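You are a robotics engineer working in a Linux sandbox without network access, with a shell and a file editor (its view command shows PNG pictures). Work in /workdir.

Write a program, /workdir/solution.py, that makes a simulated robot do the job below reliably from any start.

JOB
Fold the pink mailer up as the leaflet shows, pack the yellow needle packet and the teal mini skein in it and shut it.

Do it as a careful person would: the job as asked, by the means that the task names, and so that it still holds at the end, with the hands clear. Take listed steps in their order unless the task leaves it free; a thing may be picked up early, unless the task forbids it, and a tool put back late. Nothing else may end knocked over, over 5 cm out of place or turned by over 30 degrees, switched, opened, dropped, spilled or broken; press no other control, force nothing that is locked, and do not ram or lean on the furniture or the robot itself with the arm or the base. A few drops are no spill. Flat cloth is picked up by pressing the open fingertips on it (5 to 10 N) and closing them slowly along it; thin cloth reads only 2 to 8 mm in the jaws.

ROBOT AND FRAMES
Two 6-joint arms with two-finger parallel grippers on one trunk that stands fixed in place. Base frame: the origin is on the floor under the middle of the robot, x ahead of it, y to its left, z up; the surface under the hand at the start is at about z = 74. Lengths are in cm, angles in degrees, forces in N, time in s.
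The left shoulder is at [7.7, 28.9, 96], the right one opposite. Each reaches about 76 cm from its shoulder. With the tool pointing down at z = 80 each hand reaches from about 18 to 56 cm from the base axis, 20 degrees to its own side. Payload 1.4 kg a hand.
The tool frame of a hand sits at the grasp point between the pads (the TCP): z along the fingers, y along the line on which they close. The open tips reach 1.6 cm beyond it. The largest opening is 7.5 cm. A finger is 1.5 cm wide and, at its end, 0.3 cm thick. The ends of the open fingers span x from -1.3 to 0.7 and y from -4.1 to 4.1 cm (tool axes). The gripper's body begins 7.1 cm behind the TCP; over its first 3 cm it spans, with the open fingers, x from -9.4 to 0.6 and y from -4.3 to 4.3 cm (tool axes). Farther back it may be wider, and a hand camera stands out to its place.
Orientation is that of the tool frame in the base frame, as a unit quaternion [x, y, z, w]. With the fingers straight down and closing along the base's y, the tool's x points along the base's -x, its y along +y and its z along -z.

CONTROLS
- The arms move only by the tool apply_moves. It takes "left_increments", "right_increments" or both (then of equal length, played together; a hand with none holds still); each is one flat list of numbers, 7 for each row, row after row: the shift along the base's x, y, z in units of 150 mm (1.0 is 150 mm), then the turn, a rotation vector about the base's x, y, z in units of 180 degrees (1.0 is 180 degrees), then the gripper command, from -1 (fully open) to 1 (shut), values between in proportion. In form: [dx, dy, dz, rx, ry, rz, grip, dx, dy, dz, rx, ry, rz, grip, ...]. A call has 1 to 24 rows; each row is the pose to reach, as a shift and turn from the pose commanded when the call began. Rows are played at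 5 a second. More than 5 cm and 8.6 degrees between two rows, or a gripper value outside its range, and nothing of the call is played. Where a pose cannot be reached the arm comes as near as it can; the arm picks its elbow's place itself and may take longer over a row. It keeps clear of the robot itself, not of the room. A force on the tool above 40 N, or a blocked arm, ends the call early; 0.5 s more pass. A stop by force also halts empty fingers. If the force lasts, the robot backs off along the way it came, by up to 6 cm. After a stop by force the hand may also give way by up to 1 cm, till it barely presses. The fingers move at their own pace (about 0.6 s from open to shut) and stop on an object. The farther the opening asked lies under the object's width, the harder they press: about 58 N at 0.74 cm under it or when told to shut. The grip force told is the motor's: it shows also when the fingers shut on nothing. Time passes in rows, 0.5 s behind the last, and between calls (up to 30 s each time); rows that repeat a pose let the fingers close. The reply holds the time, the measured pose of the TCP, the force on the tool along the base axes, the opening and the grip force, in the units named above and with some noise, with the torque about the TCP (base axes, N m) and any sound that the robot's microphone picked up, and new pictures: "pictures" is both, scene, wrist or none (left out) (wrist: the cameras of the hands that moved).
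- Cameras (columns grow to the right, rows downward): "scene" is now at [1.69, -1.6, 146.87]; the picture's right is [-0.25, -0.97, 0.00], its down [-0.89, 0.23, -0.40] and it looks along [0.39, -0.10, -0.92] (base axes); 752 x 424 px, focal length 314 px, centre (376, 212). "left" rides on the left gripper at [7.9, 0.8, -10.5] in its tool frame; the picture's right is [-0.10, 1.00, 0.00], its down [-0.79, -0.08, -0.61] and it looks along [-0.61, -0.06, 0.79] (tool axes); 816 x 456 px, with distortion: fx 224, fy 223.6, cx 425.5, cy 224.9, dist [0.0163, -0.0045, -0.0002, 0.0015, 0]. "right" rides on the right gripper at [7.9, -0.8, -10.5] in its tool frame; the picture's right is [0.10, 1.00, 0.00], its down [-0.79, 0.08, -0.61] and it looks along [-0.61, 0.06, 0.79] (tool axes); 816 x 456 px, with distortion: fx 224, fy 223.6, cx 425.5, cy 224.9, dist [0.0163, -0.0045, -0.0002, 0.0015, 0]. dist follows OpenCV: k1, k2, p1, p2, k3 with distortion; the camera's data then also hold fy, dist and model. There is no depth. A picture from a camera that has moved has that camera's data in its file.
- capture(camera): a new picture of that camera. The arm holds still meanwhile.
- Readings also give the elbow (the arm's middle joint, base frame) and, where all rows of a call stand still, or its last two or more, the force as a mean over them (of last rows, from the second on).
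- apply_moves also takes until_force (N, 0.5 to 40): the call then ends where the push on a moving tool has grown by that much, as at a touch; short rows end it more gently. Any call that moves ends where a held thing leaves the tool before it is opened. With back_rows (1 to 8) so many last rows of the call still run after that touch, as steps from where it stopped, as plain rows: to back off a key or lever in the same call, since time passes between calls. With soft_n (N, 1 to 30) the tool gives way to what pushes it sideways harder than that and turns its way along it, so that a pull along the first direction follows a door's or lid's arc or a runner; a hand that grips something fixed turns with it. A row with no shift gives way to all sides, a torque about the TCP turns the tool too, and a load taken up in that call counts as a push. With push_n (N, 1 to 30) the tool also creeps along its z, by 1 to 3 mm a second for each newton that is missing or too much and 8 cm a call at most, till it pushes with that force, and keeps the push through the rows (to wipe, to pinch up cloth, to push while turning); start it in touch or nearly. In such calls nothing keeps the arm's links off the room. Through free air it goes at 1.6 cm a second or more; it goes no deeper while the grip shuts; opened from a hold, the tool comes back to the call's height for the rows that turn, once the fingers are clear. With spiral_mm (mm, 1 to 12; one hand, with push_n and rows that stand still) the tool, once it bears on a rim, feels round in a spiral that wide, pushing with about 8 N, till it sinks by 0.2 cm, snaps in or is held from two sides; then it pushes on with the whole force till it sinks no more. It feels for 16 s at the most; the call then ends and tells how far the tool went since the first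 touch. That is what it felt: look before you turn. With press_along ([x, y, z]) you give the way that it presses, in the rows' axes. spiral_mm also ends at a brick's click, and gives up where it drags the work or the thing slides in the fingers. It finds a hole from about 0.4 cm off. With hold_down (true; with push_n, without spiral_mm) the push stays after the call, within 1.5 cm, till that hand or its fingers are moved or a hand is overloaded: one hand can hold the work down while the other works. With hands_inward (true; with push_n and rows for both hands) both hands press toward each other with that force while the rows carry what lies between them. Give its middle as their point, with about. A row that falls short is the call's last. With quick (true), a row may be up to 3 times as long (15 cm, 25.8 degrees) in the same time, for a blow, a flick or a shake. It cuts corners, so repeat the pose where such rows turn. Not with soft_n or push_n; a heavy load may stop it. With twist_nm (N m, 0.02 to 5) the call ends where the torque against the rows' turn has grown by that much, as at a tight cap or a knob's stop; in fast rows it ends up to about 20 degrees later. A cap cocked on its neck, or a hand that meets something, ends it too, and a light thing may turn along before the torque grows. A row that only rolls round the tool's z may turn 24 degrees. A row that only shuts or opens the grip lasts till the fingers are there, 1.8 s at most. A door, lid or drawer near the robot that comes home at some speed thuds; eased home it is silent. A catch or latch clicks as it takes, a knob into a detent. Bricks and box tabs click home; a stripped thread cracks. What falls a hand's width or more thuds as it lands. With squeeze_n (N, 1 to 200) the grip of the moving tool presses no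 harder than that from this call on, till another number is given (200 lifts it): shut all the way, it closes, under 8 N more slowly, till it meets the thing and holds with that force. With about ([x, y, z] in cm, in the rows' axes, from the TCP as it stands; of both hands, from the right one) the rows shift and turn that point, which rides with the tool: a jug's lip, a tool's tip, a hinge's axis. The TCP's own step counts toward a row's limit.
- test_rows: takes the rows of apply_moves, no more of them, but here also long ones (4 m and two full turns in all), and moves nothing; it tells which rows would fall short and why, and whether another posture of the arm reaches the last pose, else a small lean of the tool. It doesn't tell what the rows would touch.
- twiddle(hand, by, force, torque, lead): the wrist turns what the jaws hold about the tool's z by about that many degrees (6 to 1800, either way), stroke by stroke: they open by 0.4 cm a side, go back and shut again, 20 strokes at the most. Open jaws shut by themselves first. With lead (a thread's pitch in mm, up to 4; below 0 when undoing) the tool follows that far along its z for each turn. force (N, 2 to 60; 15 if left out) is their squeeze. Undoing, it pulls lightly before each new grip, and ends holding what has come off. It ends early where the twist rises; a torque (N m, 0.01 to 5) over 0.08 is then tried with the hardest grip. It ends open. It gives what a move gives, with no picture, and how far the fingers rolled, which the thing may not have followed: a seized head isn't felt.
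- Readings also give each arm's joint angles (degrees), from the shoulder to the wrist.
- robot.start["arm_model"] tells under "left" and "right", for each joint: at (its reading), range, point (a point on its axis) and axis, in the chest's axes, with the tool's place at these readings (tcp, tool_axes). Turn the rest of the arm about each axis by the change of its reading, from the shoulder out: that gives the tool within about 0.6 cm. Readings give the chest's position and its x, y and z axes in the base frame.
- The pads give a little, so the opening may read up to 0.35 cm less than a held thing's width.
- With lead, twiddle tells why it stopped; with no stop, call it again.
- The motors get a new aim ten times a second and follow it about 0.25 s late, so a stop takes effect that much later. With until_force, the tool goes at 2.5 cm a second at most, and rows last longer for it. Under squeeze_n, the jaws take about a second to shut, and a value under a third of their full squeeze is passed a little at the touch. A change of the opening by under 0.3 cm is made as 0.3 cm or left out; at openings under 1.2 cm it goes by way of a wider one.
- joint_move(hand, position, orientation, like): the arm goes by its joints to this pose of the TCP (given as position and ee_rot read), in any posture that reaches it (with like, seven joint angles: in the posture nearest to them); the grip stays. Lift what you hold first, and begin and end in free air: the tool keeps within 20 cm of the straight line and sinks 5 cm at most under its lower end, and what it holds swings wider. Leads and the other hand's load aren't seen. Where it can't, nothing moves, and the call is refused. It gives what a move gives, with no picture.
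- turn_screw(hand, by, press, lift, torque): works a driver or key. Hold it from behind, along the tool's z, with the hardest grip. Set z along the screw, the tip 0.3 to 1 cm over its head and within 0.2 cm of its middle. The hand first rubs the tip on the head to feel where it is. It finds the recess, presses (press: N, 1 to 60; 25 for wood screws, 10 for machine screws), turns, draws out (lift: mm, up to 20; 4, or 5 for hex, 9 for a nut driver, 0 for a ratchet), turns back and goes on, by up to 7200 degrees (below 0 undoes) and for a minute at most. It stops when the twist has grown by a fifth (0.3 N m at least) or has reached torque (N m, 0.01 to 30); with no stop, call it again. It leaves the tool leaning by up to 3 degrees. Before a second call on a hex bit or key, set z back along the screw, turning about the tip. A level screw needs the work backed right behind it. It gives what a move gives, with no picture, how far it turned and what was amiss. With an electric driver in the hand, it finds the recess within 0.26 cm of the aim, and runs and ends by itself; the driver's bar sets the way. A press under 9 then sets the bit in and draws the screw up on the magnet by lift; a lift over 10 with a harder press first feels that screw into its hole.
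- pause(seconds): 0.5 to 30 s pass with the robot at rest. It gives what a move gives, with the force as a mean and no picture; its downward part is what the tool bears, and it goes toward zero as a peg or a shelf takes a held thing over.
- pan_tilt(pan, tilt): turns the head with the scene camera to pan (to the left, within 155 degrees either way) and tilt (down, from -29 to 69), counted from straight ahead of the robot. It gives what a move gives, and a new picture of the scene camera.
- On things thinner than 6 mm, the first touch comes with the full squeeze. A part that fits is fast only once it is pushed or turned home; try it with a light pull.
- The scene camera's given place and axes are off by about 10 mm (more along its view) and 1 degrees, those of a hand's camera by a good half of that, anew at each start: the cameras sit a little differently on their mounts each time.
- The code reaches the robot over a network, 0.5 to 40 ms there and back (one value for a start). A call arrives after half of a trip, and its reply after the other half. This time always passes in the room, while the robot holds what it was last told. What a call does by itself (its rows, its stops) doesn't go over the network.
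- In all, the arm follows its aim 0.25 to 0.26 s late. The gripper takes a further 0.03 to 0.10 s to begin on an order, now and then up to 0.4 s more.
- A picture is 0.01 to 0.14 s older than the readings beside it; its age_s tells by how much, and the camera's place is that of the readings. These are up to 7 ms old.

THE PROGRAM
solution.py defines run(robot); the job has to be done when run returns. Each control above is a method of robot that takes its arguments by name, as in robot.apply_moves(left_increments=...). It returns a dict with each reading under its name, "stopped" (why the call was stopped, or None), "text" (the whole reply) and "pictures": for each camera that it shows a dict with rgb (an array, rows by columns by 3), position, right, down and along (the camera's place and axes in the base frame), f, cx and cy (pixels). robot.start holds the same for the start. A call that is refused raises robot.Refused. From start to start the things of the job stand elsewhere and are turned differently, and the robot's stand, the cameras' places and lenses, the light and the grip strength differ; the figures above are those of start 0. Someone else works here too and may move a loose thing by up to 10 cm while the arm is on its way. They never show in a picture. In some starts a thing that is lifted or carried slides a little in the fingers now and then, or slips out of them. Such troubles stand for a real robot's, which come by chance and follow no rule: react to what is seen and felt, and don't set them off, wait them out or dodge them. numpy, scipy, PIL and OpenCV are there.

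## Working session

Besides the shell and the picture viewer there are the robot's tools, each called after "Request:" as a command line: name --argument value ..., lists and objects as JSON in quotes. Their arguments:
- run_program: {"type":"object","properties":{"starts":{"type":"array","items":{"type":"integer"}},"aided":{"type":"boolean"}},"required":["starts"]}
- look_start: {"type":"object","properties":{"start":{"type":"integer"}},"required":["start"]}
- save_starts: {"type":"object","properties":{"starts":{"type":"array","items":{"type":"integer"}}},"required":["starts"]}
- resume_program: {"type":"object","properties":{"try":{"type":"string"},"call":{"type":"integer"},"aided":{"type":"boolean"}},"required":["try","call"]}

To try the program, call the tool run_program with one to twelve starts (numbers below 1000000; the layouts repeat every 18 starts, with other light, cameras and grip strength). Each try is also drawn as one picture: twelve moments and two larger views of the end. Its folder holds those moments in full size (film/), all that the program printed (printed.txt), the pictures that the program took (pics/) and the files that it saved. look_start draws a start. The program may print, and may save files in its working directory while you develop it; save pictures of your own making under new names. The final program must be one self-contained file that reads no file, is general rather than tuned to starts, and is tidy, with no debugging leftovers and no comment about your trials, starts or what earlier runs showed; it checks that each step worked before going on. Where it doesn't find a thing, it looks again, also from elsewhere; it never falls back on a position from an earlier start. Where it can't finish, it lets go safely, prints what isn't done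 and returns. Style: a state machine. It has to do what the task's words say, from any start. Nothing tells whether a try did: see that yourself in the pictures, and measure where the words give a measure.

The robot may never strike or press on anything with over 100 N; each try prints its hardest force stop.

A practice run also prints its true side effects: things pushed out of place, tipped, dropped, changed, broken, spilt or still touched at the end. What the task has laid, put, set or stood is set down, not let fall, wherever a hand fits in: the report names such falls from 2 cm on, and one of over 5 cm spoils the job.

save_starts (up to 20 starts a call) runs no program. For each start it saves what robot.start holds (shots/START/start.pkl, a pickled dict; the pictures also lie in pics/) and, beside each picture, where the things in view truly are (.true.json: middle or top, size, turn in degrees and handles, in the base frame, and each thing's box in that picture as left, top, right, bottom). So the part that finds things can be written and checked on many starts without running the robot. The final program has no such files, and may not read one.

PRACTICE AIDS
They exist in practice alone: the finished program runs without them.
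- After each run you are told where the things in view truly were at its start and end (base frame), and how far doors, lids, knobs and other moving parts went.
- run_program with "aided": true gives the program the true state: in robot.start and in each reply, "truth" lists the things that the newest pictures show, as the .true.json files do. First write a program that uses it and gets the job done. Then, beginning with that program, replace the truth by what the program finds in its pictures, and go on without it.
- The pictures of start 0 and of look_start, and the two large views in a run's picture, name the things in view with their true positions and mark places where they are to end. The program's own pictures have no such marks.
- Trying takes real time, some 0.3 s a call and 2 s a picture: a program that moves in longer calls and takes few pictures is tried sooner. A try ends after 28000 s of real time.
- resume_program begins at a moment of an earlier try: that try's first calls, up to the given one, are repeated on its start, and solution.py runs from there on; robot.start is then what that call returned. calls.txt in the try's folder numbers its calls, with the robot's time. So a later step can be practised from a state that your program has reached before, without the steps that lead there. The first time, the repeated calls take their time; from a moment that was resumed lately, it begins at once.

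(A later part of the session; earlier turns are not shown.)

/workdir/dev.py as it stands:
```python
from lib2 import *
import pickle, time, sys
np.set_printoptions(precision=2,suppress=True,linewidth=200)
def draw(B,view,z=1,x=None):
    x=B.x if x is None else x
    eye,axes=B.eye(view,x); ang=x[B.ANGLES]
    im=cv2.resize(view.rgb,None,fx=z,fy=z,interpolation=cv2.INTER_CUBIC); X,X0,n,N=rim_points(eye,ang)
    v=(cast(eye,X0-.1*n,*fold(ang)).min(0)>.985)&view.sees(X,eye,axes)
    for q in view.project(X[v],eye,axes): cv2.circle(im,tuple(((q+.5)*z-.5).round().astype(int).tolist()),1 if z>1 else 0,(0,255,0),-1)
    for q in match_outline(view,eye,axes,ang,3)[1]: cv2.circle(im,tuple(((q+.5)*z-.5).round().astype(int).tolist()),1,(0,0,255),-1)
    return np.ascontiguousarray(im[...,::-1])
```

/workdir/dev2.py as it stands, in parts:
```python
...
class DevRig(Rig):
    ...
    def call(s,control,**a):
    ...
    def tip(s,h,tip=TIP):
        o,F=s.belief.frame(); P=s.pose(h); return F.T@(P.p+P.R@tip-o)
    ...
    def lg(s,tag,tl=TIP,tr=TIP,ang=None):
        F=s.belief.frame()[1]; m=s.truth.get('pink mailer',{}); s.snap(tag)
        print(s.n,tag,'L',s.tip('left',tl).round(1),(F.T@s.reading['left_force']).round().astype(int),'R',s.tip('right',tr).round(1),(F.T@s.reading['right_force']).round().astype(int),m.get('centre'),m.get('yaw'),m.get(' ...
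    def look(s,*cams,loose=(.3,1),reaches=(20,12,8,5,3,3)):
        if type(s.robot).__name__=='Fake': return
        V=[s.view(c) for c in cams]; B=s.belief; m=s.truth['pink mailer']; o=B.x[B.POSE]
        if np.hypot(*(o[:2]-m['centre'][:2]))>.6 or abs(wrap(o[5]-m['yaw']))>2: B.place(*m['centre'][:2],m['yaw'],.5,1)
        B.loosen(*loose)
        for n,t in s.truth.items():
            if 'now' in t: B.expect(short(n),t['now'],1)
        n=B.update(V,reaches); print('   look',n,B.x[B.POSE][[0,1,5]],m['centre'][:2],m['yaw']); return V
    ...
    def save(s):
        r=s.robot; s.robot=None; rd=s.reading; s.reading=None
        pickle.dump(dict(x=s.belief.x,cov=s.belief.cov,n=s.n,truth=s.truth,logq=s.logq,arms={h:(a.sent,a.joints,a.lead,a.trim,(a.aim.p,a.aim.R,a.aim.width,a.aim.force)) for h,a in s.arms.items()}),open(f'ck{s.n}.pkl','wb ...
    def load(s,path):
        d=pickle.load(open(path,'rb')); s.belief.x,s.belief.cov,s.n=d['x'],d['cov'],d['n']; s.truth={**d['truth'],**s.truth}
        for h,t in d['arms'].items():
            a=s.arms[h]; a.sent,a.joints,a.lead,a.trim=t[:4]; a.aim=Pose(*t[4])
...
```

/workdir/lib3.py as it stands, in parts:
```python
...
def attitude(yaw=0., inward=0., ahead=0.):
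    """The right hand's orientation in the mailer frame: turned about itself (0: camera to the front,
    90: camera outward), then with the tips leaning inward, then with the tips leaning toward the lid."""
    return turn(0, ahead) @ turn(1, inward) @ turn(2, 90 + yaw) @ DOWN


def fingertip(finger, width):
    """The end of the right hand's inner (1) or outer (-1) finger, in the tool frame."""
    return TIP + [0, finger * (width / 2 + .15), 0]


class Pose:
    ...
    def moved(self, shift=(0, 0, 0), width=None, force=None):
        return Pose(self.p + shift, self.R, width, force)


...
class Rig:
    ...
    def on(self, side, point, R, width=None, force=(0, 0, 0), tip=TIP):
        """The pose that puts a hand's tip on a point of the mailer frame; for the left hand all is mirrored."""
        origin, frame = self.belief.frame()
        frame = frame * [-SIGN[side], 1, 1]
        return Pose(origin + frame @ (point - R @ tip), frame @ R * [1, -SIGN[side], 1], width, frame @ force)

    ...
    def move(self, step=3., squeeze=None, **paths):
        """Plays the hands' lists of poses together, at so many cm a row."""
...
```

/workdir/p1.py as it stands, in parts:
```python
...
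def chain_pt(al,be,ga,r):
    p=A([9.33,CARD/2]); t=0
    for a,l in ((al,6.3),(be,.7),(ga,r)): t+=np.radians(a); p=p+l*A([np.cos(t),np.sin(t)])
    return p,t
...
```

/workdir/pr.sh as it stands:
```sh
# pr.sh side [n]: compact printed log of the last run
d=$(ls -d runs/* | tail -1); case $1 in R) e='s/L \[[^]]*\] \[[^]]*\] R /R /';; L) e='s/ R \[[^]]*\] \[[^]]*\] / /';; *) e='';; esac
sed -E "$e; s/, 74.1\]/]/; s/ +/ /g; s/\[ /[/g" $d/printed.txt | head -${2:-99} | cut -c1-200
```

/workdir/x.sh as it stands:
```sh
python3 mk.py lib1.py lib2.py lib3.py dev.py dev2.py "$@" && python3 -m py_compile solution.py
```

Request:
resume_program --try "034_start6" --call 189 --aided true

```text
start 6: the program ran to its end; ended at 408 s after 21 calls; force stops 0; side effects: kit box is still touched; picture: runs/036_start6/film.png
truly, at the start (base frame, cm): pink mailer middle [42.3, -0.2, 74.1], turned -72.0 degrees; yellow needle packet middle [32.3, -41.0, 74.8], turned -42.0 degrees; pink mailer inside top [42.7, -0.1, 74.3], turned -72.0 degrees; teal mini skein middle [47.6, 26.1, 75.7], turned -33.0 degrees; pink mailer left front ear middle [30.3, 8.1, 74.1], turned to -0.0 degrees (shut 90.0, open 0.0); pink mailer right front ear middle [37.4, -14.0, 74.1], turned to -0.0 degrees (shut 90.0, open 0.0); pink mailer left outer wall middle [38.5, 11.7, 74.1], turned to -0.0 degrees (shut 90.0, open 0.0); pink mailer left wall top middle [37.4, 15.0, 74.1], turned to 0.0 degrees (shut 90.0, open 0.0); pink mailer left inner wall middle [36.4, 18.3, 74.1], turned to 0.0 degrees (shut 90.0, open 0.0); pink mailer front wall middle [33.8, -3.0, 74.1], turned to 0.0 degrees (shut 90.0, open 0.0); pink mailer right outer wall middle [46.2, -12.1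, 74.1], turned to -0.0 degrees (shut 90.0, open 0.0); pink mailer right wall top middle [47.3, -15.4, 74.1], turned to 0.0 degrees (shut 90.0, open 0.0); pink mailer right inner wall middle [48.3, -18.7, 74.1], turned to 0.0 degrees (shut 90.0, open 0.0); pink mailer left back ear middle [47.3, 13.6, 74.1], turned to 0.0 degrees (shut 90.0, open 0.0); pink mailer back wall middle [51.0, 2.6, 74.1], turned to -0.0 degrees (shut 90.0, open 0.0); pink mailer right back ear middle [54.4, -8.5, 74.1], turned to 0.0 degrees (shut 90.0, open 0.0)
truly, at the end (base frame, cm): pink mailer middle [44.1, -0.1, 74.1], turned -89.0 degrees; yellow needle packet middle [32.3, -41.0, 74.8], turned -42.0 degrees; pink mailer inside top [44.5, -0.1, 74.3], turned -89.0 degrees; teal mini skein middle [43.5, 24.3, 75.8], turned -54.0 degrees; pink mailer right inner wall middle [44.3, -10.4, 80.8], turned to 60.9 degrees (shut 90.0, open 0.0); pink mailer left front ear middle [40.3, 9.0, 77.4], turned to 84.8 degrees (shut 90.0, open 0.0); pink mailer left back ear middle [47.6, 9.3, 77.5], turned to 83.1 degrees (shut 90.0, open 0.0); pink mailer right wall top middle [44.3, -13.3, 79.4], turned to 46.9 degrees (shut 90.0, open 0.0); pink mailer front wall middle [37.8, -0.2, 77.3], turned to 83.5 degrees (shut 90.0, open 0.0); pink mailer right front ear middle [40.6, -9.4, 77.4], turned to 84.6 degrees (shut 90.0, open 0.0); pink mailer back wall middle [50.4, 0.0, 77.3], turned to 82.6 degrees (shut 90.0, open 0.0); pink mailer left outer wall middle [43.8, 12.4, 74.2], turned to 0.0 degrees (shut 90.0, open 0.0); pink mailer right outer wall middle [44.3, -11.4, 76.6], turned to 51.3 degrees (shut 90.0, open 0.0); pink mailer right back ear middle [48.0, -9.4, 77.5], turned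 to 82.7 degrees (shut 90.0, open 0.0); pink mailer right lid wing middle [51.4, -10.4, 86.2], turned to 13.3 degrees (shut 90.0, open 0.0); pink mailer left wall top middle [43.8, 15.9, 74.2], turned to -0.0 degrees (shut 90.0, open 0.0)
truly, parts that move: pink mailer left front ear turns from 90 (shut) to 0 (open) degrees: -0 at the start, -0 to 85 on the way, 84.8 at the end; pink mailer right front ear turns from 90 (shut) to 0 (open) degrees: -0 at the start, -0 to 90.1 on the way, 84.6 at the end; pink mailer left outer wall turns from 90 (shut) to 0 (open) degrees: -0 at the start, -0 to -0 on the way, 0 at the end; pink mailer left wall top turns from 90 (shut) to 0 (open) degrees: 0 at the start, 0 to 0 on the way, -0 at the end; pink mailer left inner wall turns from 90 (shut) to 0 (open) degrees: 0 at the start, 0 to 0 on the way, -0 at the end; pink mailer front wall turns from 90 (shut) to 0 (open) degrees: 0 at the start, 0 to 90.2 on the way, 83.5 at the end; pink mailer right outer wall turns from 90 (shut) to 0 (open) degrees: -0 at the start, -0.1 to 90.4 on the way, 51.3 at the end; pink mailer right wall top turns from 90 (shut) to 0 (open) degrees: 0 at the start, -1.7 to 80.9 on the way, 46.9 at the end
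0 L [-3.2 -0.1  0.3] [-4 -1 20] R [16.6 -1.   9.1] [ 1  1 -1] [44.2, 0.1, 74.1] -88.0 0 back=83 front=84 LBE=83 LFE=85 lid=-1 RBE=82 RFE=84 RI=30 RW=13 RO=35 RT=9
195 r55/8/20 L [-3.2 -0.2  0.3] [-2 -1 19] R [13.8 -0.9 10.2] [ 1  2 -1] [44.0, 0.0, 74.1] -89.0 0 back=82 front=84 LBE=83 LFE=85 lid=-1 RBE=82 RFE=84 RI=29 RW=13 RO=52 RT=9
196 r70/8/20 L [-3.2 -0.2  0.3] [-4 -3 20] R [11.4 -0.9 10.3] [1 1 0] [44.0, 0.0, 74.1] -89.0 0 back=82 front=84 LBE=83 LFE=85 lid=-1 RBE=85 RFE=86 RI=27 RW=13 RO=68 RT=8
197 r90/10/20 L [-3.2 -0.2  0.3] [-4 -1 19] R [ 8.  -1.1  9.5] [ 2 -1  2] [44.0, 0.0, 74.1] -89.0 0 back=81 front=84 LBE=83 LFE=85 lid=-1 RBE=90 RFE=90 RI=26 RW=13 RO=90 RT=7
198 r90/30/22 L [-3.2 -0.2  0.3] [-4 -1 19] R [ 7.2 -1.1  8.8] [1 2 3] [44.0, 0.0, 74.1] -89.0 0 back=81 front=84 LBE=83 LFE=85 lid=-1 RBE=90 RFE=90 RI=39 RW=13 RO=90 RT=17
199 r90/55/25 L [-3.1 -0.2  0.3] [-3 -2 19] R [ 6.8 -1.   7.6] [-1  0  4] [44.0, 0.0, 74.1] -89.0 0 back=81 front=84 LBE=83 LFE=85 lid=-1 RBE=90 RFE=90 RI=42 RW=13 RO=90 RT=41
200 r90/80/28 L [-3.1 -0.2  0.3] [-3 -1 19] R [ 6.9 -1.   6.1] [-1  0  5] [44.0, 0.0, 74.1] -89.0 0 back=82 front=84 LBE=83 LFE=85 lid=-1 RBE=96 RFE=89 RI=48 RW=13 RO=88 RT=68
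202 r90/102/32 L [-3.1 -0.2  0.3] [-4 -1 19] R [ 8.2 -0.9  4.4] [-3  1  3] [44.1, -0.1, 74.1] -89.0 0 back=83 front=84 LBE=83 LFE=85 lid=-1 RBE=89 RFE=89 RI=83 RW=13 RO=89 RT=81
203 r90/100/45 L [-3.1 -0.2  0.3] [-4 -1 19] R [ 7.5 -0.9  3.6] [ 0 -1  1] [44.1, -0.1, 74.1] -89.0 0 back=83 front=84 LBE=83 LFE=85 lid=-1 RBE=89 RFE=89 RI=80 RW=13 RO=89 RT=78
204 r90/95/62 L [-3.1 -0.2  0.3] [-3 -2 19] R [ 7.5 -0.8  2.6] [ 0 -1  2] [44.1, -0.1, 74.1] -89.0 0 back=83 front=84 LBE=83 LFE=85 lid=-1 RBE=89 RFE=89 RI=84 RW=13 RO=89 RT=80
saved 204
205 w2 L [-3.1 -0.2  0.3] [-3 -2 19] R [ 8.7 -0.6  2.1] [ 1 -2  1] [44.1, -0.1, 74.1] -89.0 0 back=83 front=84 LBE=83 LFE=85 lid=-1 RBE=90 RFE=90 RI=88 RW=13 RO=90 RT=80
207 w0.87 L [-3.1 -0.1  0.3] [-4 -2 20] R [ 9.1 -0.6  2.2] [ 1 -2 -5] [44.1, -0.1, 74.1] -89.0 0 back=83 front=84 LBE=83 LFE=85 lid=-1 RBE=90 RFE=90 RI=111 RW=13 RO=90 RT=69
208 open L [-3.1 -0.1  0.3] [-4 -1 20] R [ 8.8 -0.5  2.3] [ 0  1 -1] [44.1, -0.1, 74.1] -89.0 0 back=83 front=84 LBE=83 LFE=85 lid=-1 RBE=89 RFE=89 RI=92 RW=13 RO=88 RT=66
   look 67 [ 44.13  -0.27 -87.9 ] [44.1, -0.1] -89.0
210 up L [-3.3 -0.5  0.3] [-4 -1 19] R [ 8.4 -0.9  9.3] [ 0  1 -1] [44.1, -0.1, 74.1] -89.0 0 back=83 front=84 LBE=83 LFE=85 lid=-1 RBE=83 RFE=85 RI=61 RW=13 RO=51 RT=47
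saved 210
```

```bash
cd /workdir && sh pr.sh R | sed -E 's/LBE=.. LFE=.. lid=-1 //'
```

```text
189 start R [23.5 -0.2 4.2] [0 -2 0] [44.2, 0.1] -88.0 0 back=83 front=84 RBE=82 RFE=84 RI=13 RW=13 RT=-1
 table at 0.06 [-2.1, -0.3, 1.8]
194 a40 R [16.6 -1. 9.1] [1 1 -1] [44.2, 0.1] -88.0 0 back=83 front=84 RBE=82 RFE=84 RI=30 RW=13 RO=35 RT=9
195 r55/8/20 R [13.8 -0.9 10.2] [1 2 -1] [44.0, 0.0] -89.0 0 back=82 front=84 RBE=82 RFE=84 RI=29 RW=13 RO=52 RT=9
196 r70/8/20 R [11.4 -0.9 10.3] [1 1 0] [44.0, 0.0] -89.0 0 back=82 front=84 RBE=85 RFE=86 RI=27 RW=13 RO=68 RT=8
197 r90/10/20 R [8. -1.1 9.5] [2 -1 2] [44.0, 0.0] -89.0 0 back=81 front=84 RBE=90 RFE=90 RI=26 RW=13 RO=90 RT=7
198 r90/30/22 R [7.2 -1.1 8.8] [1 2 3] [44.0, 0.0] -89.0 0 back=81 front=84 RBE=90 RFE=90 RI=39 RW=13 RO=90 RT=17
199 r90/55/25 R [6.8 -1. 7.6] [-1 0 4] [44.0, 0.0] -89.0 0 back=81 front=84 RBE=90 RFE=90 RI=42 RW=13 RO=90 RT=41
200 r90/80/28 R [6.9 -1. 6.1] [-1 0 5] [44.0, 0.0] -89.0 0 back=82 front=84 RBE=96 RFE=89 RI=48 RW=13 RO=88 RT=68
202 r90/102/32 R [8.2 -0.9 4.4] [-3 1 3] [44.1, -0.1] -89.0 0 back=83 front=84 RBE=89 RFE=89 RI=83 RW=13 RO=89 RT=81
203 r90/100/45 R [7.5 -0.9 3.6] [0 -1 1] [44.1, -0.1] -89.0 0 back=83 front=84 RBE=89 RFE=89 RI=80 RW=13 RO=89 RT=78
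204 r90/95/62 R [7.5 -0.8 2.6] [0 -1 2] [44.1, -0.1] -89.0 0 back=83 front=84 RBE=89 RFE=89 RI=84 RW=13 RO=89 RT=80
saved 204
205 w2 R [8.7 -0.6 2.1] [1 -2 1] [44.1, -0.1] -89.0 0 back=83 front=84 RBE=90 RFE=90 RI=88 RW=13 RO=90 RT=80
207 w0.87 R [9.1 -0.6 2.2] [1 -2 -5] [44.1, -0.1] -89.0 0 back=83 front=84 RBE=90 RFE=90 RI=111 RW=13 RO=90 RT=69
208 open R [8.8 -0.5 2.3] [0 1 -1] [44.1, -0.1] -89.0 0 back=83 front=84 RBE=89 RFE=89 RI=92 RW=13 RO=88 RT=66
 look 67 [44.13 -0.27 -87.9 ] [44.1, -0.1] -89.0
210 up R [8.4 -0.9 9.3] [0 1 -1] [44.1, -0.1] -89.0 0 back=83 front=84 RBE=83 RFE=85 RI=61 RW=13 RO=51 RT=47
saved 210
```

```bash
cd /workdir && cat > e28.py <<'E'
def run(robot):
    g=DevRig(robot); g.load('/workdir/runs/036_start6/ck204.pkl'); h='right'
    def say(tag):
        t=lambda n:g.truth['right '+n]['now']; a,b,c=t('outer wall'),t('wall top'),t('inner wall'); p=chain_pt(a,b,c,6.4)[0]
        print(g.n,tag,g.tip(h,fingertip(1,g.reading['right_grip_width'])).round(2),g.reading['right_force'],g.reading['right_grip_width'],a,b,c,p.round(2))
    P=lambda u,w=3,z=2.2,f=2:g.on(h,(u,-.5,z),attitude(0,0,30),w,(f,0,0),fingertip(1,w))
    for u in np.arange(7.2,9.3,.15):
        g.move(step=.3,**{h:P(u)}); say(f'u{u:.2f}')
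    g.move(step=.2,**{h:P(7,f=0)}); say('back')
    g.move(**{h:P(7,f=0).moved((0,0,7),4)}); g.look(h); g.lg('up'); g.save()
E
sh x.sh p1.py e28.py
```

```text
(no output)
```

Request:
resume_program --try "036_start6" --call 204 --aided true

```text
start 6: the program ran to its end; ended at 417 s after 18 calls; force stops 0; side effects: kit box is still touched; picture: runs/037_start6/film.png
truly, at the start (base frame, cm): pink mailer middle [42.3, -0.2, 74.1], turned -72.0 degrees; yellow needle packet middle [32.3, -41.0, 74.8], turned -42.0 degrees; pink mailer inside top [42.7, -0.1, 74.3], turned -72.0 degrees; teal mini skein middle [47.6, 26.1, 75.7], turned -33.0 degrees; pink mailer left front ear middle [30.3, 8.1, 74.1], turned to -0.0 degrees (shut 90.0, open 0.0); pink mailer right front ear middle [37.4, -14.0, 74.1], turned to -0.0 degrees (shut 90.0, open 0.0); pink mailer left outer wall middle [38.5, 11.7, 74.1], turned to -0.0 degrees (shut 90.0, open 0.0); pink mailer left wall top middle [37.4, 15.0, 74.1], turned to 0.0 degrees (shut 90.0, open 0.0); pink mailer left inner wall middle [36.4, 18.3, 74.1], turned to 0.0 degrees (shut 90.0, open 0.0); pink mailer front wall middle [33.8, -3.0, 74.1], turned to 0.0 degrees (shut 90.0, open 0.0); pink mailer right outer wall middle [46.2, -12.1, 74.1], turned to -0.0 degrees (shut 90.0, open 0.0); pink mailer right wall top middle [47.3, -15.4, 74.1], turned to 0.0 degrees (shut 90.0, open 0.0); pink mailer right inner wall middle [48.3, -18.7, 74.1], turned to 0.0 degrees (shut 90.0, open 0.0); pink mailer left back ear middle [47.3, 13.6, 74.1], turned to 0.0 degrees (shut 90.0, open 0.0); pink mailer back wall middle [51.0, 2.6, 74.1], turned to -0.0 degrees (shut 90.0, open 0.0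); pink mailer right back ear middle [54.4, -8.5, 74.1], turned to 0.0 degrees (shut 90.0, open 0.0)
truly, at the end (base frame, cm): pink mailer middle [44.2, -0.5, 74.1], turned -88.0 degrees; yellow needle packet middle [32.3, -41.0, 74.8], turned -42.0 degrees; pink mailer inside top [44.6, -0.5, 74.3], turned -88.0 degrees; teal mini skein middle [43.4, 24.2, 75.8], turned -55.0 degrees; pink mailer right inner wall middle [44.6, -11.0, 81.2], turned to 54.0 degrees (shut 90.0, open 0.0); pink mailer left front ear middle [40.3, 8.6, 77.4], turned to 84.8 degrees (shut 90.0, open 0.0); pink mailer left back ear middle [47.6, 8.9, 77.5], turned to 83.1 degrees (shut 90.0, open 0.0); pink mailer front wall middle [38.0, -0.7, 77.3], turned to 83.6 degrees (shut 90.0, open 0.0); pink mailer right wall top middle [44.6, -13.8, 79.4], turned to 46.9 degrees (shut 90.0, open 0.0); pink mailer right front ear middle [40.9, -9.8, 77.4], turned to 84.7 degrees (shut 90.0, open 0.0); pink mailer back wall middle [50.5, -0.3, 77.3], turned to 82.6 degrees (shut 90.0, open 0.0); pink mailer left outer wall middle [43.9, 12.0, 74.1], turned to 0.0 degrees (shut 90.0, open 0.0); pink mailer right lid wing middle [51.6, -10.7, 86.2], turned to 13.3 degrees (shut 90.0, open 0.0); pink mailer right back ear middle [48.2, -9.7, 77.5], turned to 82.8 degrees (shut 90.0, open 0.0); pink mailer right outer wall middle [44.6, -11.8, 76.6], turned to 50.5 degrees (shut 90.0, open 0.0); pink mailer left wall top middle [43.7, 15.5, 74.2], turned to 0.0 degrees (shut 90.0, open 0.0)
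truly, parts that move: pink mailer left front ear turns from 90 (shut) to 0 (open) degrees: -0 at the start, -0 to 84.9 on the way, 84.8 at the end; pink mailer right front ear turns from 90 (shut) to 0 (open) degrees: -0 at the start, -0 to 90.1 on the way, 84.7 at the end; pink mailer left outer wall turns from 90 (shut) to 0 (open) degrees: -0 at the start, -0 to -0 on the way, 0 at the end; pink mailer left wall top turns from 90 (shut) to 0 (open) degrees: 0 at the start, 0 to 0 on the way, 0 at the end; pink mailer left inner wall turns from 90 (shut) to 0 (open) degrees: 0 at the start, 0 to 0 on the way, 0 at the end; pink mailer front wall turns from 90 (shut) to 0 (open) degrees: 0 at the start, 0 to 84.3 on the way, 83.6 at the end; pink mailer right outer wall turns from 90 (shut) to 0 (open) degrees: -0 at the start, -0 to 90.4 on the way, 50.5 at the end; pink mailer right wall top turns from 90 (shut) to 0 (open) degrees: 0 at the start, -1.3 to 80.9 on the way, 46.9 at the end
205 u7.20 [ 7.61 -0.73  2.04] [-0.2, 0.6, 1.9] 3.16 89.0 79.3 88.1 [7.25 0.37]
206 u7.35 [ 7.59 -0.69  2.06] [1.5, 1.5, -0.8] 3.16 89.0 79.3 88.1 [7.25 0.37]
207 u7.50 [ 7.64 -0.69  2.06] [0.2, 2.3, -0.4] 3.16 89.0 79.4 88.6 [7.31 0.35]
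208 u7.65 [ 7.73 -0.67  2.05] [1.6, 3.1, -1.0] 3.16 89.0 79.4 89.4 [7.4  0.33]
209 u7.80 [ 7.76 -0.66  2.04] [0.8, 3.2, -0.1] 3.16 89.0 79.4 89.4 [7.4  0.33]
210 u7.95 [ 7.78 -0.67  2.12] [0.4, 2.9, -2.4] 3.16 89.0 79.4 89.4 [7.4  0.33]
211 u8.10 [ 7.81 -0.67  2.12] [1.7, 4.0, -1.1] 3.16 89.0 79.4 89.5 [7.41 0.33]
212 u8.25 [ 7.87 -0.69  2.23] [1.4, 4.2, -1.7] 3.16 89.0 79.3 89.6 [7.41 0.33]
213 u8.40 [ 7.91 -0.65  2.2 ] [0.6, 4.3, -0.9] 3.19 89.0 79.0 90.0 [7.42 0.33]
214 u8.55 [ 7.93 -0.62  2.21] [0.7, 4.5, -0.7] 3.19 89.1 78.8 90.4 [7.45 0.32]
215 u8.70 [ 7.97 -0.6   2.2 ] [0.5, 5.0, -1.1] 3.19 89.1 78.6 90.6 [7.45 0.33]
216 u8.85 [ 8.19 -0.58  2.26] [0.4, 5.1, -1.6] 2.91 89.1 78.3 91.2 [7.48 0.32]
217 u9.00 [ 8.2  -0.57  2.23] [0.3, 5.4, -0.1] 2.91 89.1 78.2 91.2 [7.47 0.33]
218 u9.15 [ 8.26 -0.52  2.27] [0.8, 4.7, 0.3] 2.91 89.1 78.2 91.3 [7.48 0.32]
219 u9.30 [ 8.44 -0.46  2.34] [0.0, 6.1, -1.0] 2.91 89.1 77.7 92.1 [7.52 0.32]
220 back [ 7.04 -0.37  2.22] [-1.9, -1.8, 1.1] 2.88 88.6 74.8 83.7 [6.32 0.75]
   look 82 [ 44.31  -0.72 -87.96] [44.2, -0.5] -88.0
222 up L [-3.5 -0.5  0.3] [-3 -2 17] R [ 7.7 -0.5  9.3] [0 1 0] [44.2, -0.5, 74.1] -88.0 0 back=83 front=84 LBE=83 LFE=85 lid=-1 RBE=83 RFE=85 RI=54 RW=13 RO=50 RT=47
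saved 222
```

```bash
cd /workdir && ls runs/035_start6/pics runs/009_start6/pics runs/028_start6/pics | head -70; cat crop.py mont.py
```

```text
runs/009_start6/pics:
000_left.json
000_left.png
000_right.json
000_right.png
000_scene.json
000_scene.png
005_left.json
005_left.png
007_left.json
007_left.png
009_left.json
009_left.png
012_left.json
012_left.png
014_left.json
014_left.png
018_right.json
018_right.png
020_right.json
020_right.png
022_right.json
022_right.png
025_right.json
025_right.png
027_right.json
027_right.png
029_scene.json
029_scene.png
045_right.json
045_right.png
046_scene.json
046_scene.png
054_scene.json
054_scene.png

runs/028_start6/pics:
154_scene.json
154_scene.png
155_right.json
155_right.png
156_left.json
156_left.png
181_scene.json
181_scene.png
182_right.json
182_right.png
183_left.json
183_left.png
208_scene.json
208_scene.png
209_right.json
209_right.png
210_left.json
210_left.png

runs/035_start6/pics:
255_right.json
255_right.png
259_right.json
259_right.png
262_right.json
262_right.png
import sys,cv2,numpy as np,os
# crop.py out cols zoom x0 y0 x1 y1 files
out,cols,z=sys.argv[1],int(sys.argv[2]),float(sys.argv[3]); x0,y0,x1,y1=map(int,sys.argv[4:8]); ims=[]
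for f in sys.argv[8:]:
    im=cv2.resize(cv2.imread(f)[y0:y1,x0:x1],None,fx=z,fy=z,interpolation=cv2.INTER_CUBIC); im=(255*(im/255.)**0.7).astype(np.uint8)
    cv2.putText(im,os.path.basename(f)[:-4],(5,18),0,0.55,(0,255,255),2); ims.append(im)
while len(ims)%cols: ims.append(ims[0]*0)
cv2.imwrite(out,np.vstack([np.hstack(ims[i:i+cols]) for i in range(0,len(ims),cols)]))
import sys,cv2,numpy as np,os
# mont.py out cols scale files...
out,cols,sc=sys.argv[1],int(sys.argv[2]),float(sys.argv[3])
ims=[]
for f in sys.argv[4:]:
    im=cv2.imread(f); im=cv2.resize(im,(int(816*sc),int(456*sc)),interpolation=cv2.INTER_AREA if sc<1 else cv2.INTER_CUBIC)
    im=(255*(im/255.)**0.7).astype(np.uint8)
    cv2.putText(im,os.path.basename(f)[:-4],(5,18),0,0.55,(0,255,255),2); ims.append(im)
while len(ims)%cols: ims.append(ims[0]*0)
cv2.imwrite(out,np.vstack([np.hstack(ims[i:i+cols]) for i in range(0,len(ims),cols)]))
```

```bash
cd /workdir && python3 mont.py v/a.png 2 1 runs/009_start6/pics/020_right.png runs/009_start6/pics/022_right.png runs/035_start6/pics/255_right.png runs/035_start6/pics/262_right.png
```

```text
(no output)
```

View /workdir/v/a.png

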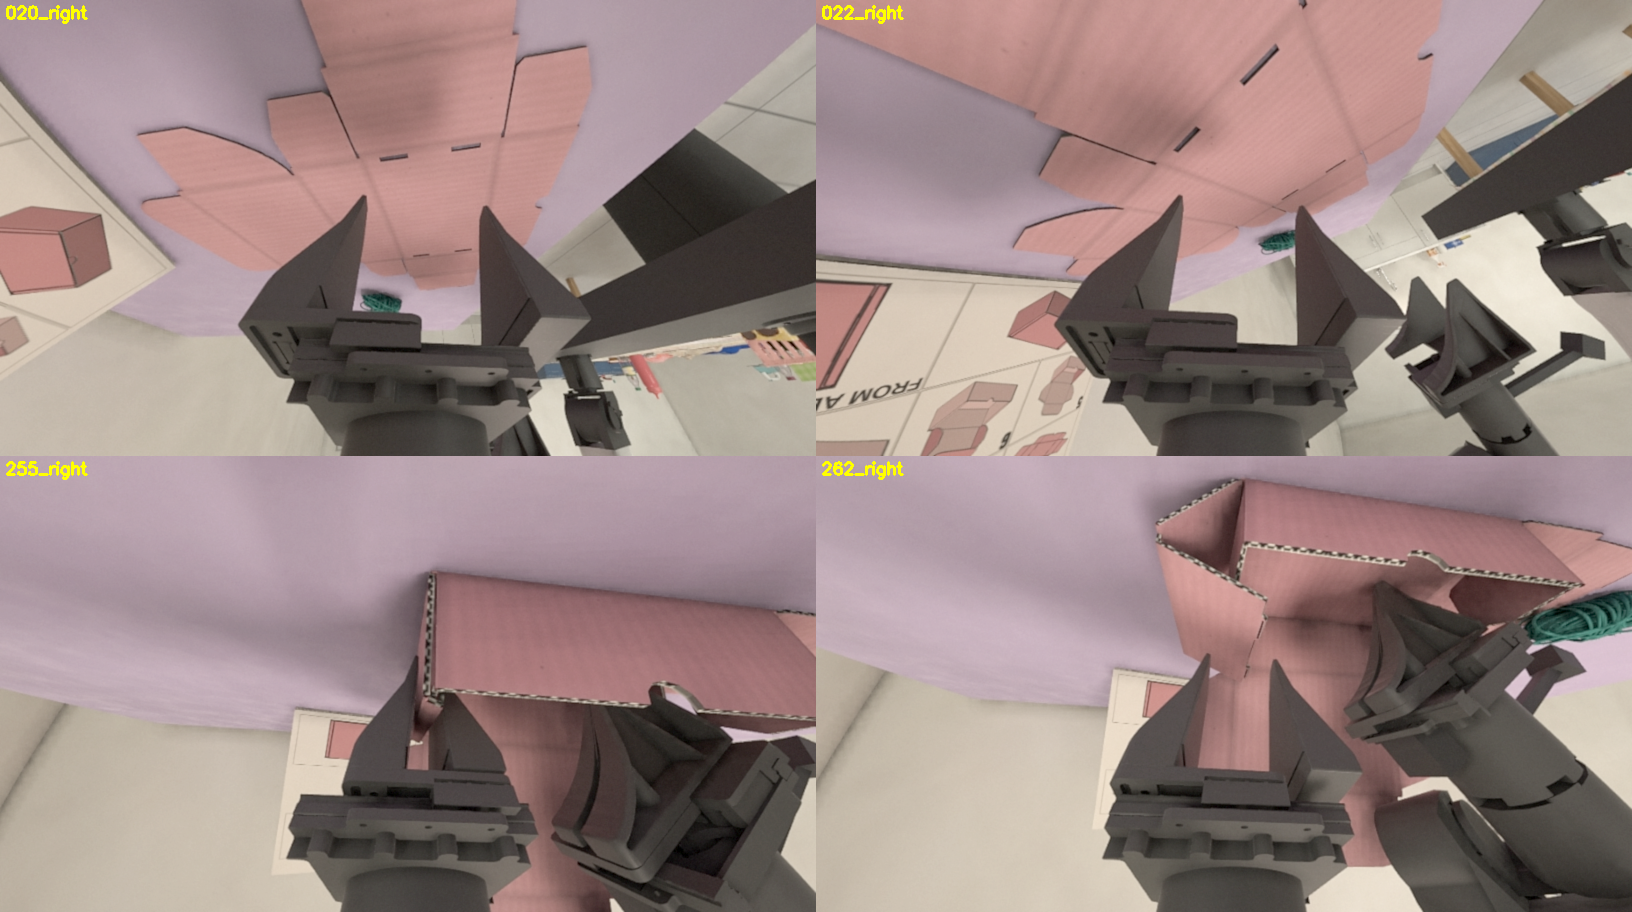

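```bash
cd /workdir && cat > e28.py <<'E'
def run(robot):
    g=DevRig(robot); g.load('/workdir/runs/036_start6/ck204.pkl'); h='right'
    def say(tag):
        t=lambda n:g.truth['right '+n]['now']; a,b,c=t('outer wall'),t('wall top'),t('inner wall'); p=chain_pt(a,b,c,6.4)[0]
        print(g.n,tag,g.tip(h,fingertip(1,g.reading['right_grip_width'])).round(2),g.reading['right_force'],g.reading['right_grip_width'],g.reading['right_gripper_force'],a,b,c,p.round(2))
    P=lambda w,z=2.2,f=0:g.on(h,(9.65,-.5,z),attitude(0,0,30),w,(0,0,-f),fingertip(-1,max(w,1)))
    for w in (2.4,2,1.6,1.25):
        g.move(step=.5,squeeze=12,**{h:P(w)}); say(f'w{w}')
    for s in (6,7.5,10,14):
        g.move(step=.5,squeeze=s,**{h:P(0)}); say(f's{s}'); g.call('pause',seconds=1); say('')
    g.move(step=.2,squeeze=12,**{h:P(1.2)}); say('open')
    g.move(step=.2,**{h:P(1.5)}); say('open')
    g.move(step=.5,squeeze=200,**{h:P(1).moved(width=4)}); say('open'); g.move(**{h:P(1).moved((0,0,7),4)}); g.look(h); g.lg('up'); g.save()
E
sh x.sh p1.py e28.py
```

```text
(no output)
```

Request:
resume_program --try "036_start6" --call 204 --aided true

```text
start 6: the program ran to its end; ended at 418 s after 17 calls; force stops 0; side effects: kit box is still touched; picture: runs/038_start6/film.png
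truly, at the start (base frame, cm): pink mailer middle [42.3, -0.2, 74.1], turned -72.0 degrees; yellow needle packet middle [32.3, -41.0, 74.8], turned -42.0 degrees; pink mailer inside top [42.7, -0.1, 74.3], turned -72.0 degrees; teal mini skein middle [47.6, 26.1, 75.7], turned -33.0 degrees; pink mailer left front ear middle [30.3, 8.1, 74.1], turned to -0.0 degrees (shut 90.0, open 0.0); pink mailer right front ear middle [37.4, -14.0, 74.1], turned to -0.0 degrees (shut 90.0, open 0.0); pink mailer left outer wall middle [38.5, 11.7, 74.1], turned to -0.0 degrees (shut 90.0, open 0.0); pink mailer left wall top middle [37.4, 15.0, 74.1], turned to 0.0 degrees (shut 90.0, open 0.0); pink mailer left inner wall middle [36.4, 18.3, 74.1], turned to 0.0 degrees (shut 90.0, open 0.0); pink mailer front wall middle [33.8, -3.0, 74.1], turned to 0.0 degrees (shut 90.0, open 0.0); pink mailer right outer wall middle [46.2, -12.1, 74.1], turned to -0.0 degrees (shut 90.0, open 0.0); pink mailer right wall top middle [47.3, -15.4, 74.1], turned to 0.0 degrees (shut 90.0, open 0.0); pink mailer right inner wall middle [48.3, -18.7, 74.1], turned to 0.0 degrees (shut 90.0, open 0.0); pink mailer left back ear middle [47.3, 13.6, 74.1], turned to 0.0 degrees (shut 90.0, open 0.0); pink mailer back wall middle [51.0, 2.6, 74.1], turned to -0.0 degrees (shut 90.0, open 0.0); pink mailer right back ear middle [54.4, -8.5, 74.1], turned to 0.0 degrees (shut 90.0, open 0.0)
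truly, at the end (base frame, cm): pink mailer middle [44.1, -0.1, 74.1], turned -89.0 degrees; yellow needle packet middle [32.3, -41.0, 74.8], turned -42.0 degrees; pink mailer inside top [44.5, -0.1, 74.3], turned -89.0 degrees; teal mini skein middle [43.5, 24.3, 75.8], turned -54.0 degrees; pink mailer right inner wall middle [44.3, -10.3, 80.6], turned to 65.1 degrees (shut 90.0, open 0.0); pink mailer left front ear middle [40.3, 9.0, 77.4], turned to 84.8 degrees (shut 90.0, open 0.0); pink mailer left back ear middle [47.6, 9.2, 77.5], turned to 83.1 degrees (shut 90.0, open 0.0); pink mailer right wall top middle [44.4, -13.3, 79.4], turned to 46.9 degrees (shut 90.0, open 0.0); pink mailer front wall middle [37.9, -0.3, 77.3], turned to 83.4 degrees (shut 90.0, open 0.0); pink mailer right front ear middle [40.7, -9.4, 77.4], turned to 84.6 degrees (shut 90.0, open 0.0); pink mailer back wall middle [50.4, 0.0, 77.3], turned to 82.6 degrees (shut 90.0, open 0.0); pink mailer right outer wall middle [44.4, -11.4, 76.6], turned to 51.7 degrees (shut 90.0, open 0.0); pink mailer left outer wall middle [43.8, 12.4, 74.2], turned to 0.0 degrees (shut 90.0, open 0.0); pink mailer right lid wing middle [51.4, -10.4, 86.2], turned to 13.3 degrees (shut 90.0, open 0.0); pink mailer left wall top middle [43.8, 15.8, 74.2], turned to -0.0 degrees (shut 90.0, open 0.0); pink mailer lid middle [51.7, 0.0, 86.1], turned to -1.5 degrees (shut 90.0, open 0.0)
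truly, parts that move: pink mailer left front ear turns from 90 (shut) to 0 (open) degrees: -0 at the start, -0 to 84.8 on the way, 84.8 at the end; pink mailer right front ear turns from 90 (shut) to 0 (open) degrees: -0 at the start, -0 to 90.3 on the way, 84.6 at the end; pink mailer left outer wall turns from 90 (shut) to 0 (open) degrees: -0 at the start, -0 to -0 on the way, 0 at the end; pink mailer left wall top turns from 90 (shut) to 0 (open) degrees: 0 at the start, 0 to 0 on the way, -0 at the end; pink mailer left inner wall turns from 90 (shut) to 0 (open) degrees: 0 at the start, 0 to 0 on the way, 0 at the end; pink mailer front wall turns from 90 (shut) to 0 (open) degrees: 0 at the start, 0 to 83.6 on the way, 83.4 at the end; pink mailer right outer wall turns from 90 (shut) to 0 (open) degrees: -0 at the start, -0 to 90.4 on the way, 51.7 at the end; pink mailer right wall top turns from 90 (shut) to 0 (open) degrees: 0 at the start, 0 to 79.5 on the way, 46.9 at the end
205 w2.4 [ 7.01 -0.52  2.28] [-1.1, -1.6, 2.5] 2.6 0.8 89.0 78.4 83.1 [6.62 0.56]
206 w2 [ 7.63 -0.47  2.26] [0.5, 0.3, 1.5] 1.83 3.9 90.2 76.0 93.0 [7.43 0.33]
207 w1.6 [ 7.76 -0.49  2.28] [0.3, -0.2, 1.9] 1.67 6.0 90.4 73.1 97.6 [7.62 0.32]
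208 w1.25 [ 7.93 -0.47  2.28] [1.6, 0.9, 1.4] 1.49 7.6 90.4 71.1 101.5 [7.84 0.31]
209 s6 [ 8.06 -0.45  2.29] [0.1, 1.2, 0.6] 1.46 5.9 90.3 70.8 102.2 [7.89 0.32]
210  [ 8.07 -0.45  2.29] [2.1, 0.8, -0.1] 1.46 4.8 90.2 70.7 102.6 [7.92 0.32]
211 s7.5 [ 8.09 -0.46  2.29] [2.0, 0.9, 0.2] 1.43 4.4 90.1 70.7 102.7 [7.93 0.32]
212  [ 8.48 -0.49  2.24] [0.9, 0.1, -0.3] 0.87 32.1 90.3 69.4 110.7 [8.69 0.29]
213 s10 [ 8.48 -0.49  2.24] [0.6, 0.1, -0.1] 0.87 32.2 90.3 69.3 110.7 [8.67 0.29]
214  [ 8.48 -0.49  2.24] [1.6, 1.0, 0.5] 0.87 32.3 90.3 69.3 110.7 [8.67 0.29]
215 s14 [ 8.48 -0.49  2.24] [0.8, -0.2, 0.0] 0.87 31.7 90.3 69.3 110.7 [8.67 0.29]
216  [ 8.48 -0.49  2.24] [2.0, 0.8, 0.7] 0.87 31.6 90.3 69.3 110.8 [8.69 0.29]
217 open [ 8.22 -0.48  2.19] [-1.2, -1.4, 2.7] 1.21 1.6 89.8 68.9 108.2 [8.35 0.31]
218 open [ 7.95 -0.46  2.22] [-1.9, -1.4, 1.1] 1.52 0.8 89.5 68.6 104.9 [7.96 0.35]
219 open [ 6.76 -0.36  2.26] [1.3, 1.8, -0.4] 4.0 0.1 88.5 65.1 93.2 [6.35 0.87]
   look 63 [ 44.1   -0.2  -88.33] [44.1, -0.1] -89.0
221 up L [-3.2 -0.5  0.3] [-4 -1 20] R [ 8.5 -0.4  9.2] [ 0 -1 -1] [44.1, -0.1, 74.1] -89.0 0 back=83 front=83 LBE=83 LFE=85 lid=-2 RBE=89 RFE=85 RI=65 RW=13 RO=52 RT=47
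saved 221
```

```bash
cd /workdir && python3 - <<'E'
s=open('e28.py').read()
a=s.index("    for w in (2.4"); b=s.index("    g.move(step=.5,squeeze=200")
s=s[:a]+"""    for w in (1.5,.85,1.3,.75,1.3,.65,1.3,.55):
        g.move(step=.5,squeeze=200,**{h:P(w)}); say(f'w{w}')
        if w<1:
            g.call('pause',seconds=1); say('')
            g.move(step=.2,**{h:P(w,1.7,5)}); say('down')
"""+s[b:]
open('e28.py','w').write(s)
E
sh x.sh p1.py e28.py
```

```text
(no output)
```

Request:
resume_program --try "036_start6" --call 204 --aided true

```text
start 6: the program ran to its end; ended at 423 s after 19 calls; force stops 0; side effects: kit box is still touched; picture: runs/039_start6/film.png
truly, at the start (base frame, cm): pink mailer middle [42.3, -0.2, 74.1], turned -72.0 degrees; yellow needle packet middle [32.3, -41.0, 74.8], turned -42.0 degrees; pink mailer inside top [42.7, -0.1, 74.3], turned -72.0 degrees; teal mini skein middle [47.6, 26.1, 75.7], turned -33.0 degrees; pink mailer left front ear middle [30.3, 8.1, 74.1], turned to -0.0 degrees (shut 90.0, open 0.0); pink mailer right front ear middle [37.4, -14.0, 74.1], turned to -0.0 degrees (shut 90.0, open 0.0); pink mailer left outer wall middle [38.5, 11.7, 74.1], turned to -0.0 degrees (shut 90.0, open 0.0); pink mailer left wall top middle [37.4, 15.0, 74.1], turned to 0.0 degrees (shut 90.0, open 0.0); pink mailer left inner wall middle [36.4, 18.3, 74.1], turned to 0.0 degrees (shut 90.0, open 0.0); pink mailer front wall middle [33.8, -3.0, 74.1], turned to 0.0 degrees (shut 90.0, open 0.0); pink mailer right outer wall middle [46.2, -12.1, 74.1], turned to -0.0 degrees (shut 90.0, open 0.0); pink mailer right wall top middle [47.3, -15.4, 74.1], turned to 0.0 degrees (shut 90.0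, open 0.0); pink mailer right inner wall middle [48.3, -18.7, 74.1], turned to 0.0 degrees (shut 90.0, open 0.0); pink mailer left back ear middle [47.3, 13.6, 74.1], turned to 0.0 degrees (shut 90.0, open 0.0); pink mailer back wall middle [51.0, 2.6, 74.1], turned to -0.0 degrees (shut 90.0, open 0.0); pink mailer right back ear middle [54.4, -8.5, 74.1], turned to 0.0 degrees (shut 90.0, open 0.0)
truly, at the end (base frame, cm): pink mailer middle [44.2, -0.3, 74.1], turned -89.0 degrees; yellow needle packet middle [32.3, -41.0, 74.8], turned -42.0 degrees; pink mailer inside top [44.6, -0.2, 74.3], turned -89.0 degrees; teal mini skein middle [43.5, 24.3, 75.8], turned -54.0 degrees; pink mailer right inner wall middle [44.4, -10.4, 80.6], turned to 66.7 degrees (shut 90.0, open 0.0); pink mailer left front ear middle [40.3, 8.9, 77.4], turned to 84.8 degrees (shut 90.0, open 0.0); pink mailer left back ear middle [47.6, 9.1, 77.5], turned to 83.1 degrees (shut 90.0, open 0.0); pink mailer right wall top middle [44.5, -13.4, 79.4], turned to 46.8 degrees (shut 90.0, open 0.0); pink mailer front wall middle [37.9, -0.4, 77.2], turned to 83.4 degrees (shut 90.0, open 0.0); pink mailer right front ear middle [40.7, -9.6, 77.4], turned to 84.7 degrees (shut 90.0, open 0.0); pink mailer back wall middle [50.5, -0.1, 77.3], turned to 82.6 degrees (shut 90.0, open 0.0); pink mailer left outer wall middle [43.8, 12.2, 74.2], turned to 0.1 degrees (shut 90.0, open 0.0); pink mailer right outer wall middle [44.4, -11.5, 76.6], turned to 51.7 degrees (shut 90.0, open 0.0); pink mailer right lid wing middle [51.5, -10.5, 86.2], turned to 13.3 degrees (shut 90.0, open 0.0); pink mailer left wall top middle [43.7, 15.7, 74.2], turned to -0.1 degrees (shut 90.0, open 0.0); pink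 mailer lid middle [51.7, -0.1, 86.1], turned to -1.4 degrees (shut 90.0, open 0.0)
truly, parts that move: pink mailer left front ear turns from 90 (shut) to 0 (open) degrees: -0 at the start, -0 to 84.8 on the way, 84.8 at the end; pink mailer right front ear turns from 90 (shut) to 0 (open) degrees: -0 at the start, -0 to 91.7 on the way, 84.7 at the end; pink mailer left outer wall turns from 90 (shut) to 0 (open) degrees: -0 at the start, -0 to 0.2 on the way, 0.1 at the end; pink mailer left wall top turns from 90 (shut) to 0 (open) degrees: 0 at the start, -0.1 to 0 on the way, -0.1 at the end; pink mailer left inner wall turns from 90 (shut) to 0 (open) degrees: 0 at the start, 0 to 0 on the way, 0 at the end; pink mailer front wall turns from 90 (shut) to 0 (open) degrees: 0 at the start, 0 to 83.6 on the way, 83.4 at the end; pink mailer right outer wall turns from 90 (shut) to 0 (open) degrees: -0 at the start, -0 to 90.5 on the way, 51.7 at the end; pink mailer right wall top turns from 90 (shut) to 0 (open) degrees: 0 at the start, 0 to 79.5 on the way, 46.8 at the end
205 w1.5 [ 8.11 -0.74  2.53] [-6.2, -2.6, 16.1] 1.61 12.1 90.5 73.0 97.5 [7.6  0.32]
206 w0.85 [ 8.71 -0.63  2.58] [-4.3, -1.3, 11.3] 0.87 46.9 90.4 70.3 109.8 [8.68 0.28]
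207  [ 8.71 -0.62  2.57] [-2.9, -1.1, 9.9] 0.87 35.5 90.4 71.0 109.1 [8.68 0.27]
208 down [ 8.8  -0.86  2.06] [-10.0, -3.8, 27.6] 0.87 35.1 90.4 71.4 108.7 [8.68 0.26]
209 w1.3 [ 8.3  -0.93  2.02] [-0.3, -0.2, -3.9] 1.24 1.1 89.8 68.9 108.3 [8.36 0.31]
210 w0.75 [ 8.55 -0.92  1.98] [2.1, -0.4, -0.5] 0.87 33.1 90.2 68.1 111.9 [8.68 0.3 ]
211  [ 8.55 -0.92  1.98] [1.5, 0.8, 0.2] 0.87 33.0 90.2 68.1 111.9 [8.68 0.3 ]
212 down [ 8.62 -1.06  1.67] [-5.2, -1.8, 19.3] 0.87 33.3 90.3 68.1 111.9 [8.68 0.3 ]
213 w1.3 [ 8.27 -0.97  2.07] [0.4, -0.7, -3.3] 1.18 2.8 90.4 68.7 108.4 [8.35 0.3 ]
214 w0.65 [ 8.62 -0.99  2.06] [1.3, 0.5, 1.3] 0.84 38.5 90.2 68.4 111.6 [8.68 0.3 ]
215  [ 8.62 -0.99  2.06] [1.1, 0.4, -0.3] 0.84 38.4 90.3 68.3 111.7 [8.68 0.3 ]
216 down [ 8.78 -1.05  1.76] [-5.0, -1.9, 20.8] 0.84 38.8 90.3 68.3 111.7 [8.68 0.3 ]
217 w1.3 [ 8.23 -1.02  1.93] [0.0, -1.4, -2.3] 1.27 1.3 89.7 69.2 107.4 [8.3  0.31]
218 w0.55 [ 8.63 -0.98  1.96] [1.3, -0.5, 0.5] 0.87 37.6 90.3 68.1 111.9 [8.68 0.3 ]
219  [ 8.62 -0.98  1.96] [1.8, 0.0, 0.2] 0.87 38.1 90.3 68.1 111.9 [8.68 0.3 ]
220 down [ 8.76 -1.09  1.65] [-4.7, -2.0, 17.2] 0.87 37.7 90.3 68.1 111.9 [8.68 0.3 ]
221 open [ 6.64 -0.56  2.26] [0.5, 0.6, -0.3] 3.97 0.3 88.4 64.2 92.3 [6.17 0.97]
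   look 71 [ 44.03  -0.33 -88.54] [44.2, -0.3] -89.0
223 up L [-3.3 -0.4  0.3] [-3 -2 18] R [ 8.3 -0.4  9.3] [-1  0 -1] [44.2, -0.3, 74.1] -89.0 0 back=83 front=83 LBE=83 LFE=85 lid=-1 RBE=89 RFE=85 RI=67 RW=13 RO=52 RT=47
saved 223
```

```bash
cd /workdir && python3 - <<'E'
s=open('e28.py').read()
a=s.index("    for w in (1.5"); b=s.index("    g.move(step=.5,squeeze=200,**{h:P(1).moved(width=4)})")
s=s[:a]+"""    g.move(step=.5,squeeze=200,**{h:P(3)})
    for w in (1.8,1.2,1.8,1.1,1.8,1.0,1.8,.92,1.8):
        g.move(step=.25,squeeze=200,**{h:P(w)}); say(f'w{w}')
        if w<1.3: g.call('pause',seconds=1); say('')
"""+s[b:]+"""    for w in (2,1.2,2,1.1,2,1,2,.9,2,.7,2,.4): g.move(**{h:g.arms[h].aim.moved(width=w)}); print(w,g.reading['right_grip_width'],g.reading['right_gripper_force'],end='; ')
"""
open('e28.py','w').write(s)
E
sh x.sh p1.py e28.py
```

```text
(no output)
```

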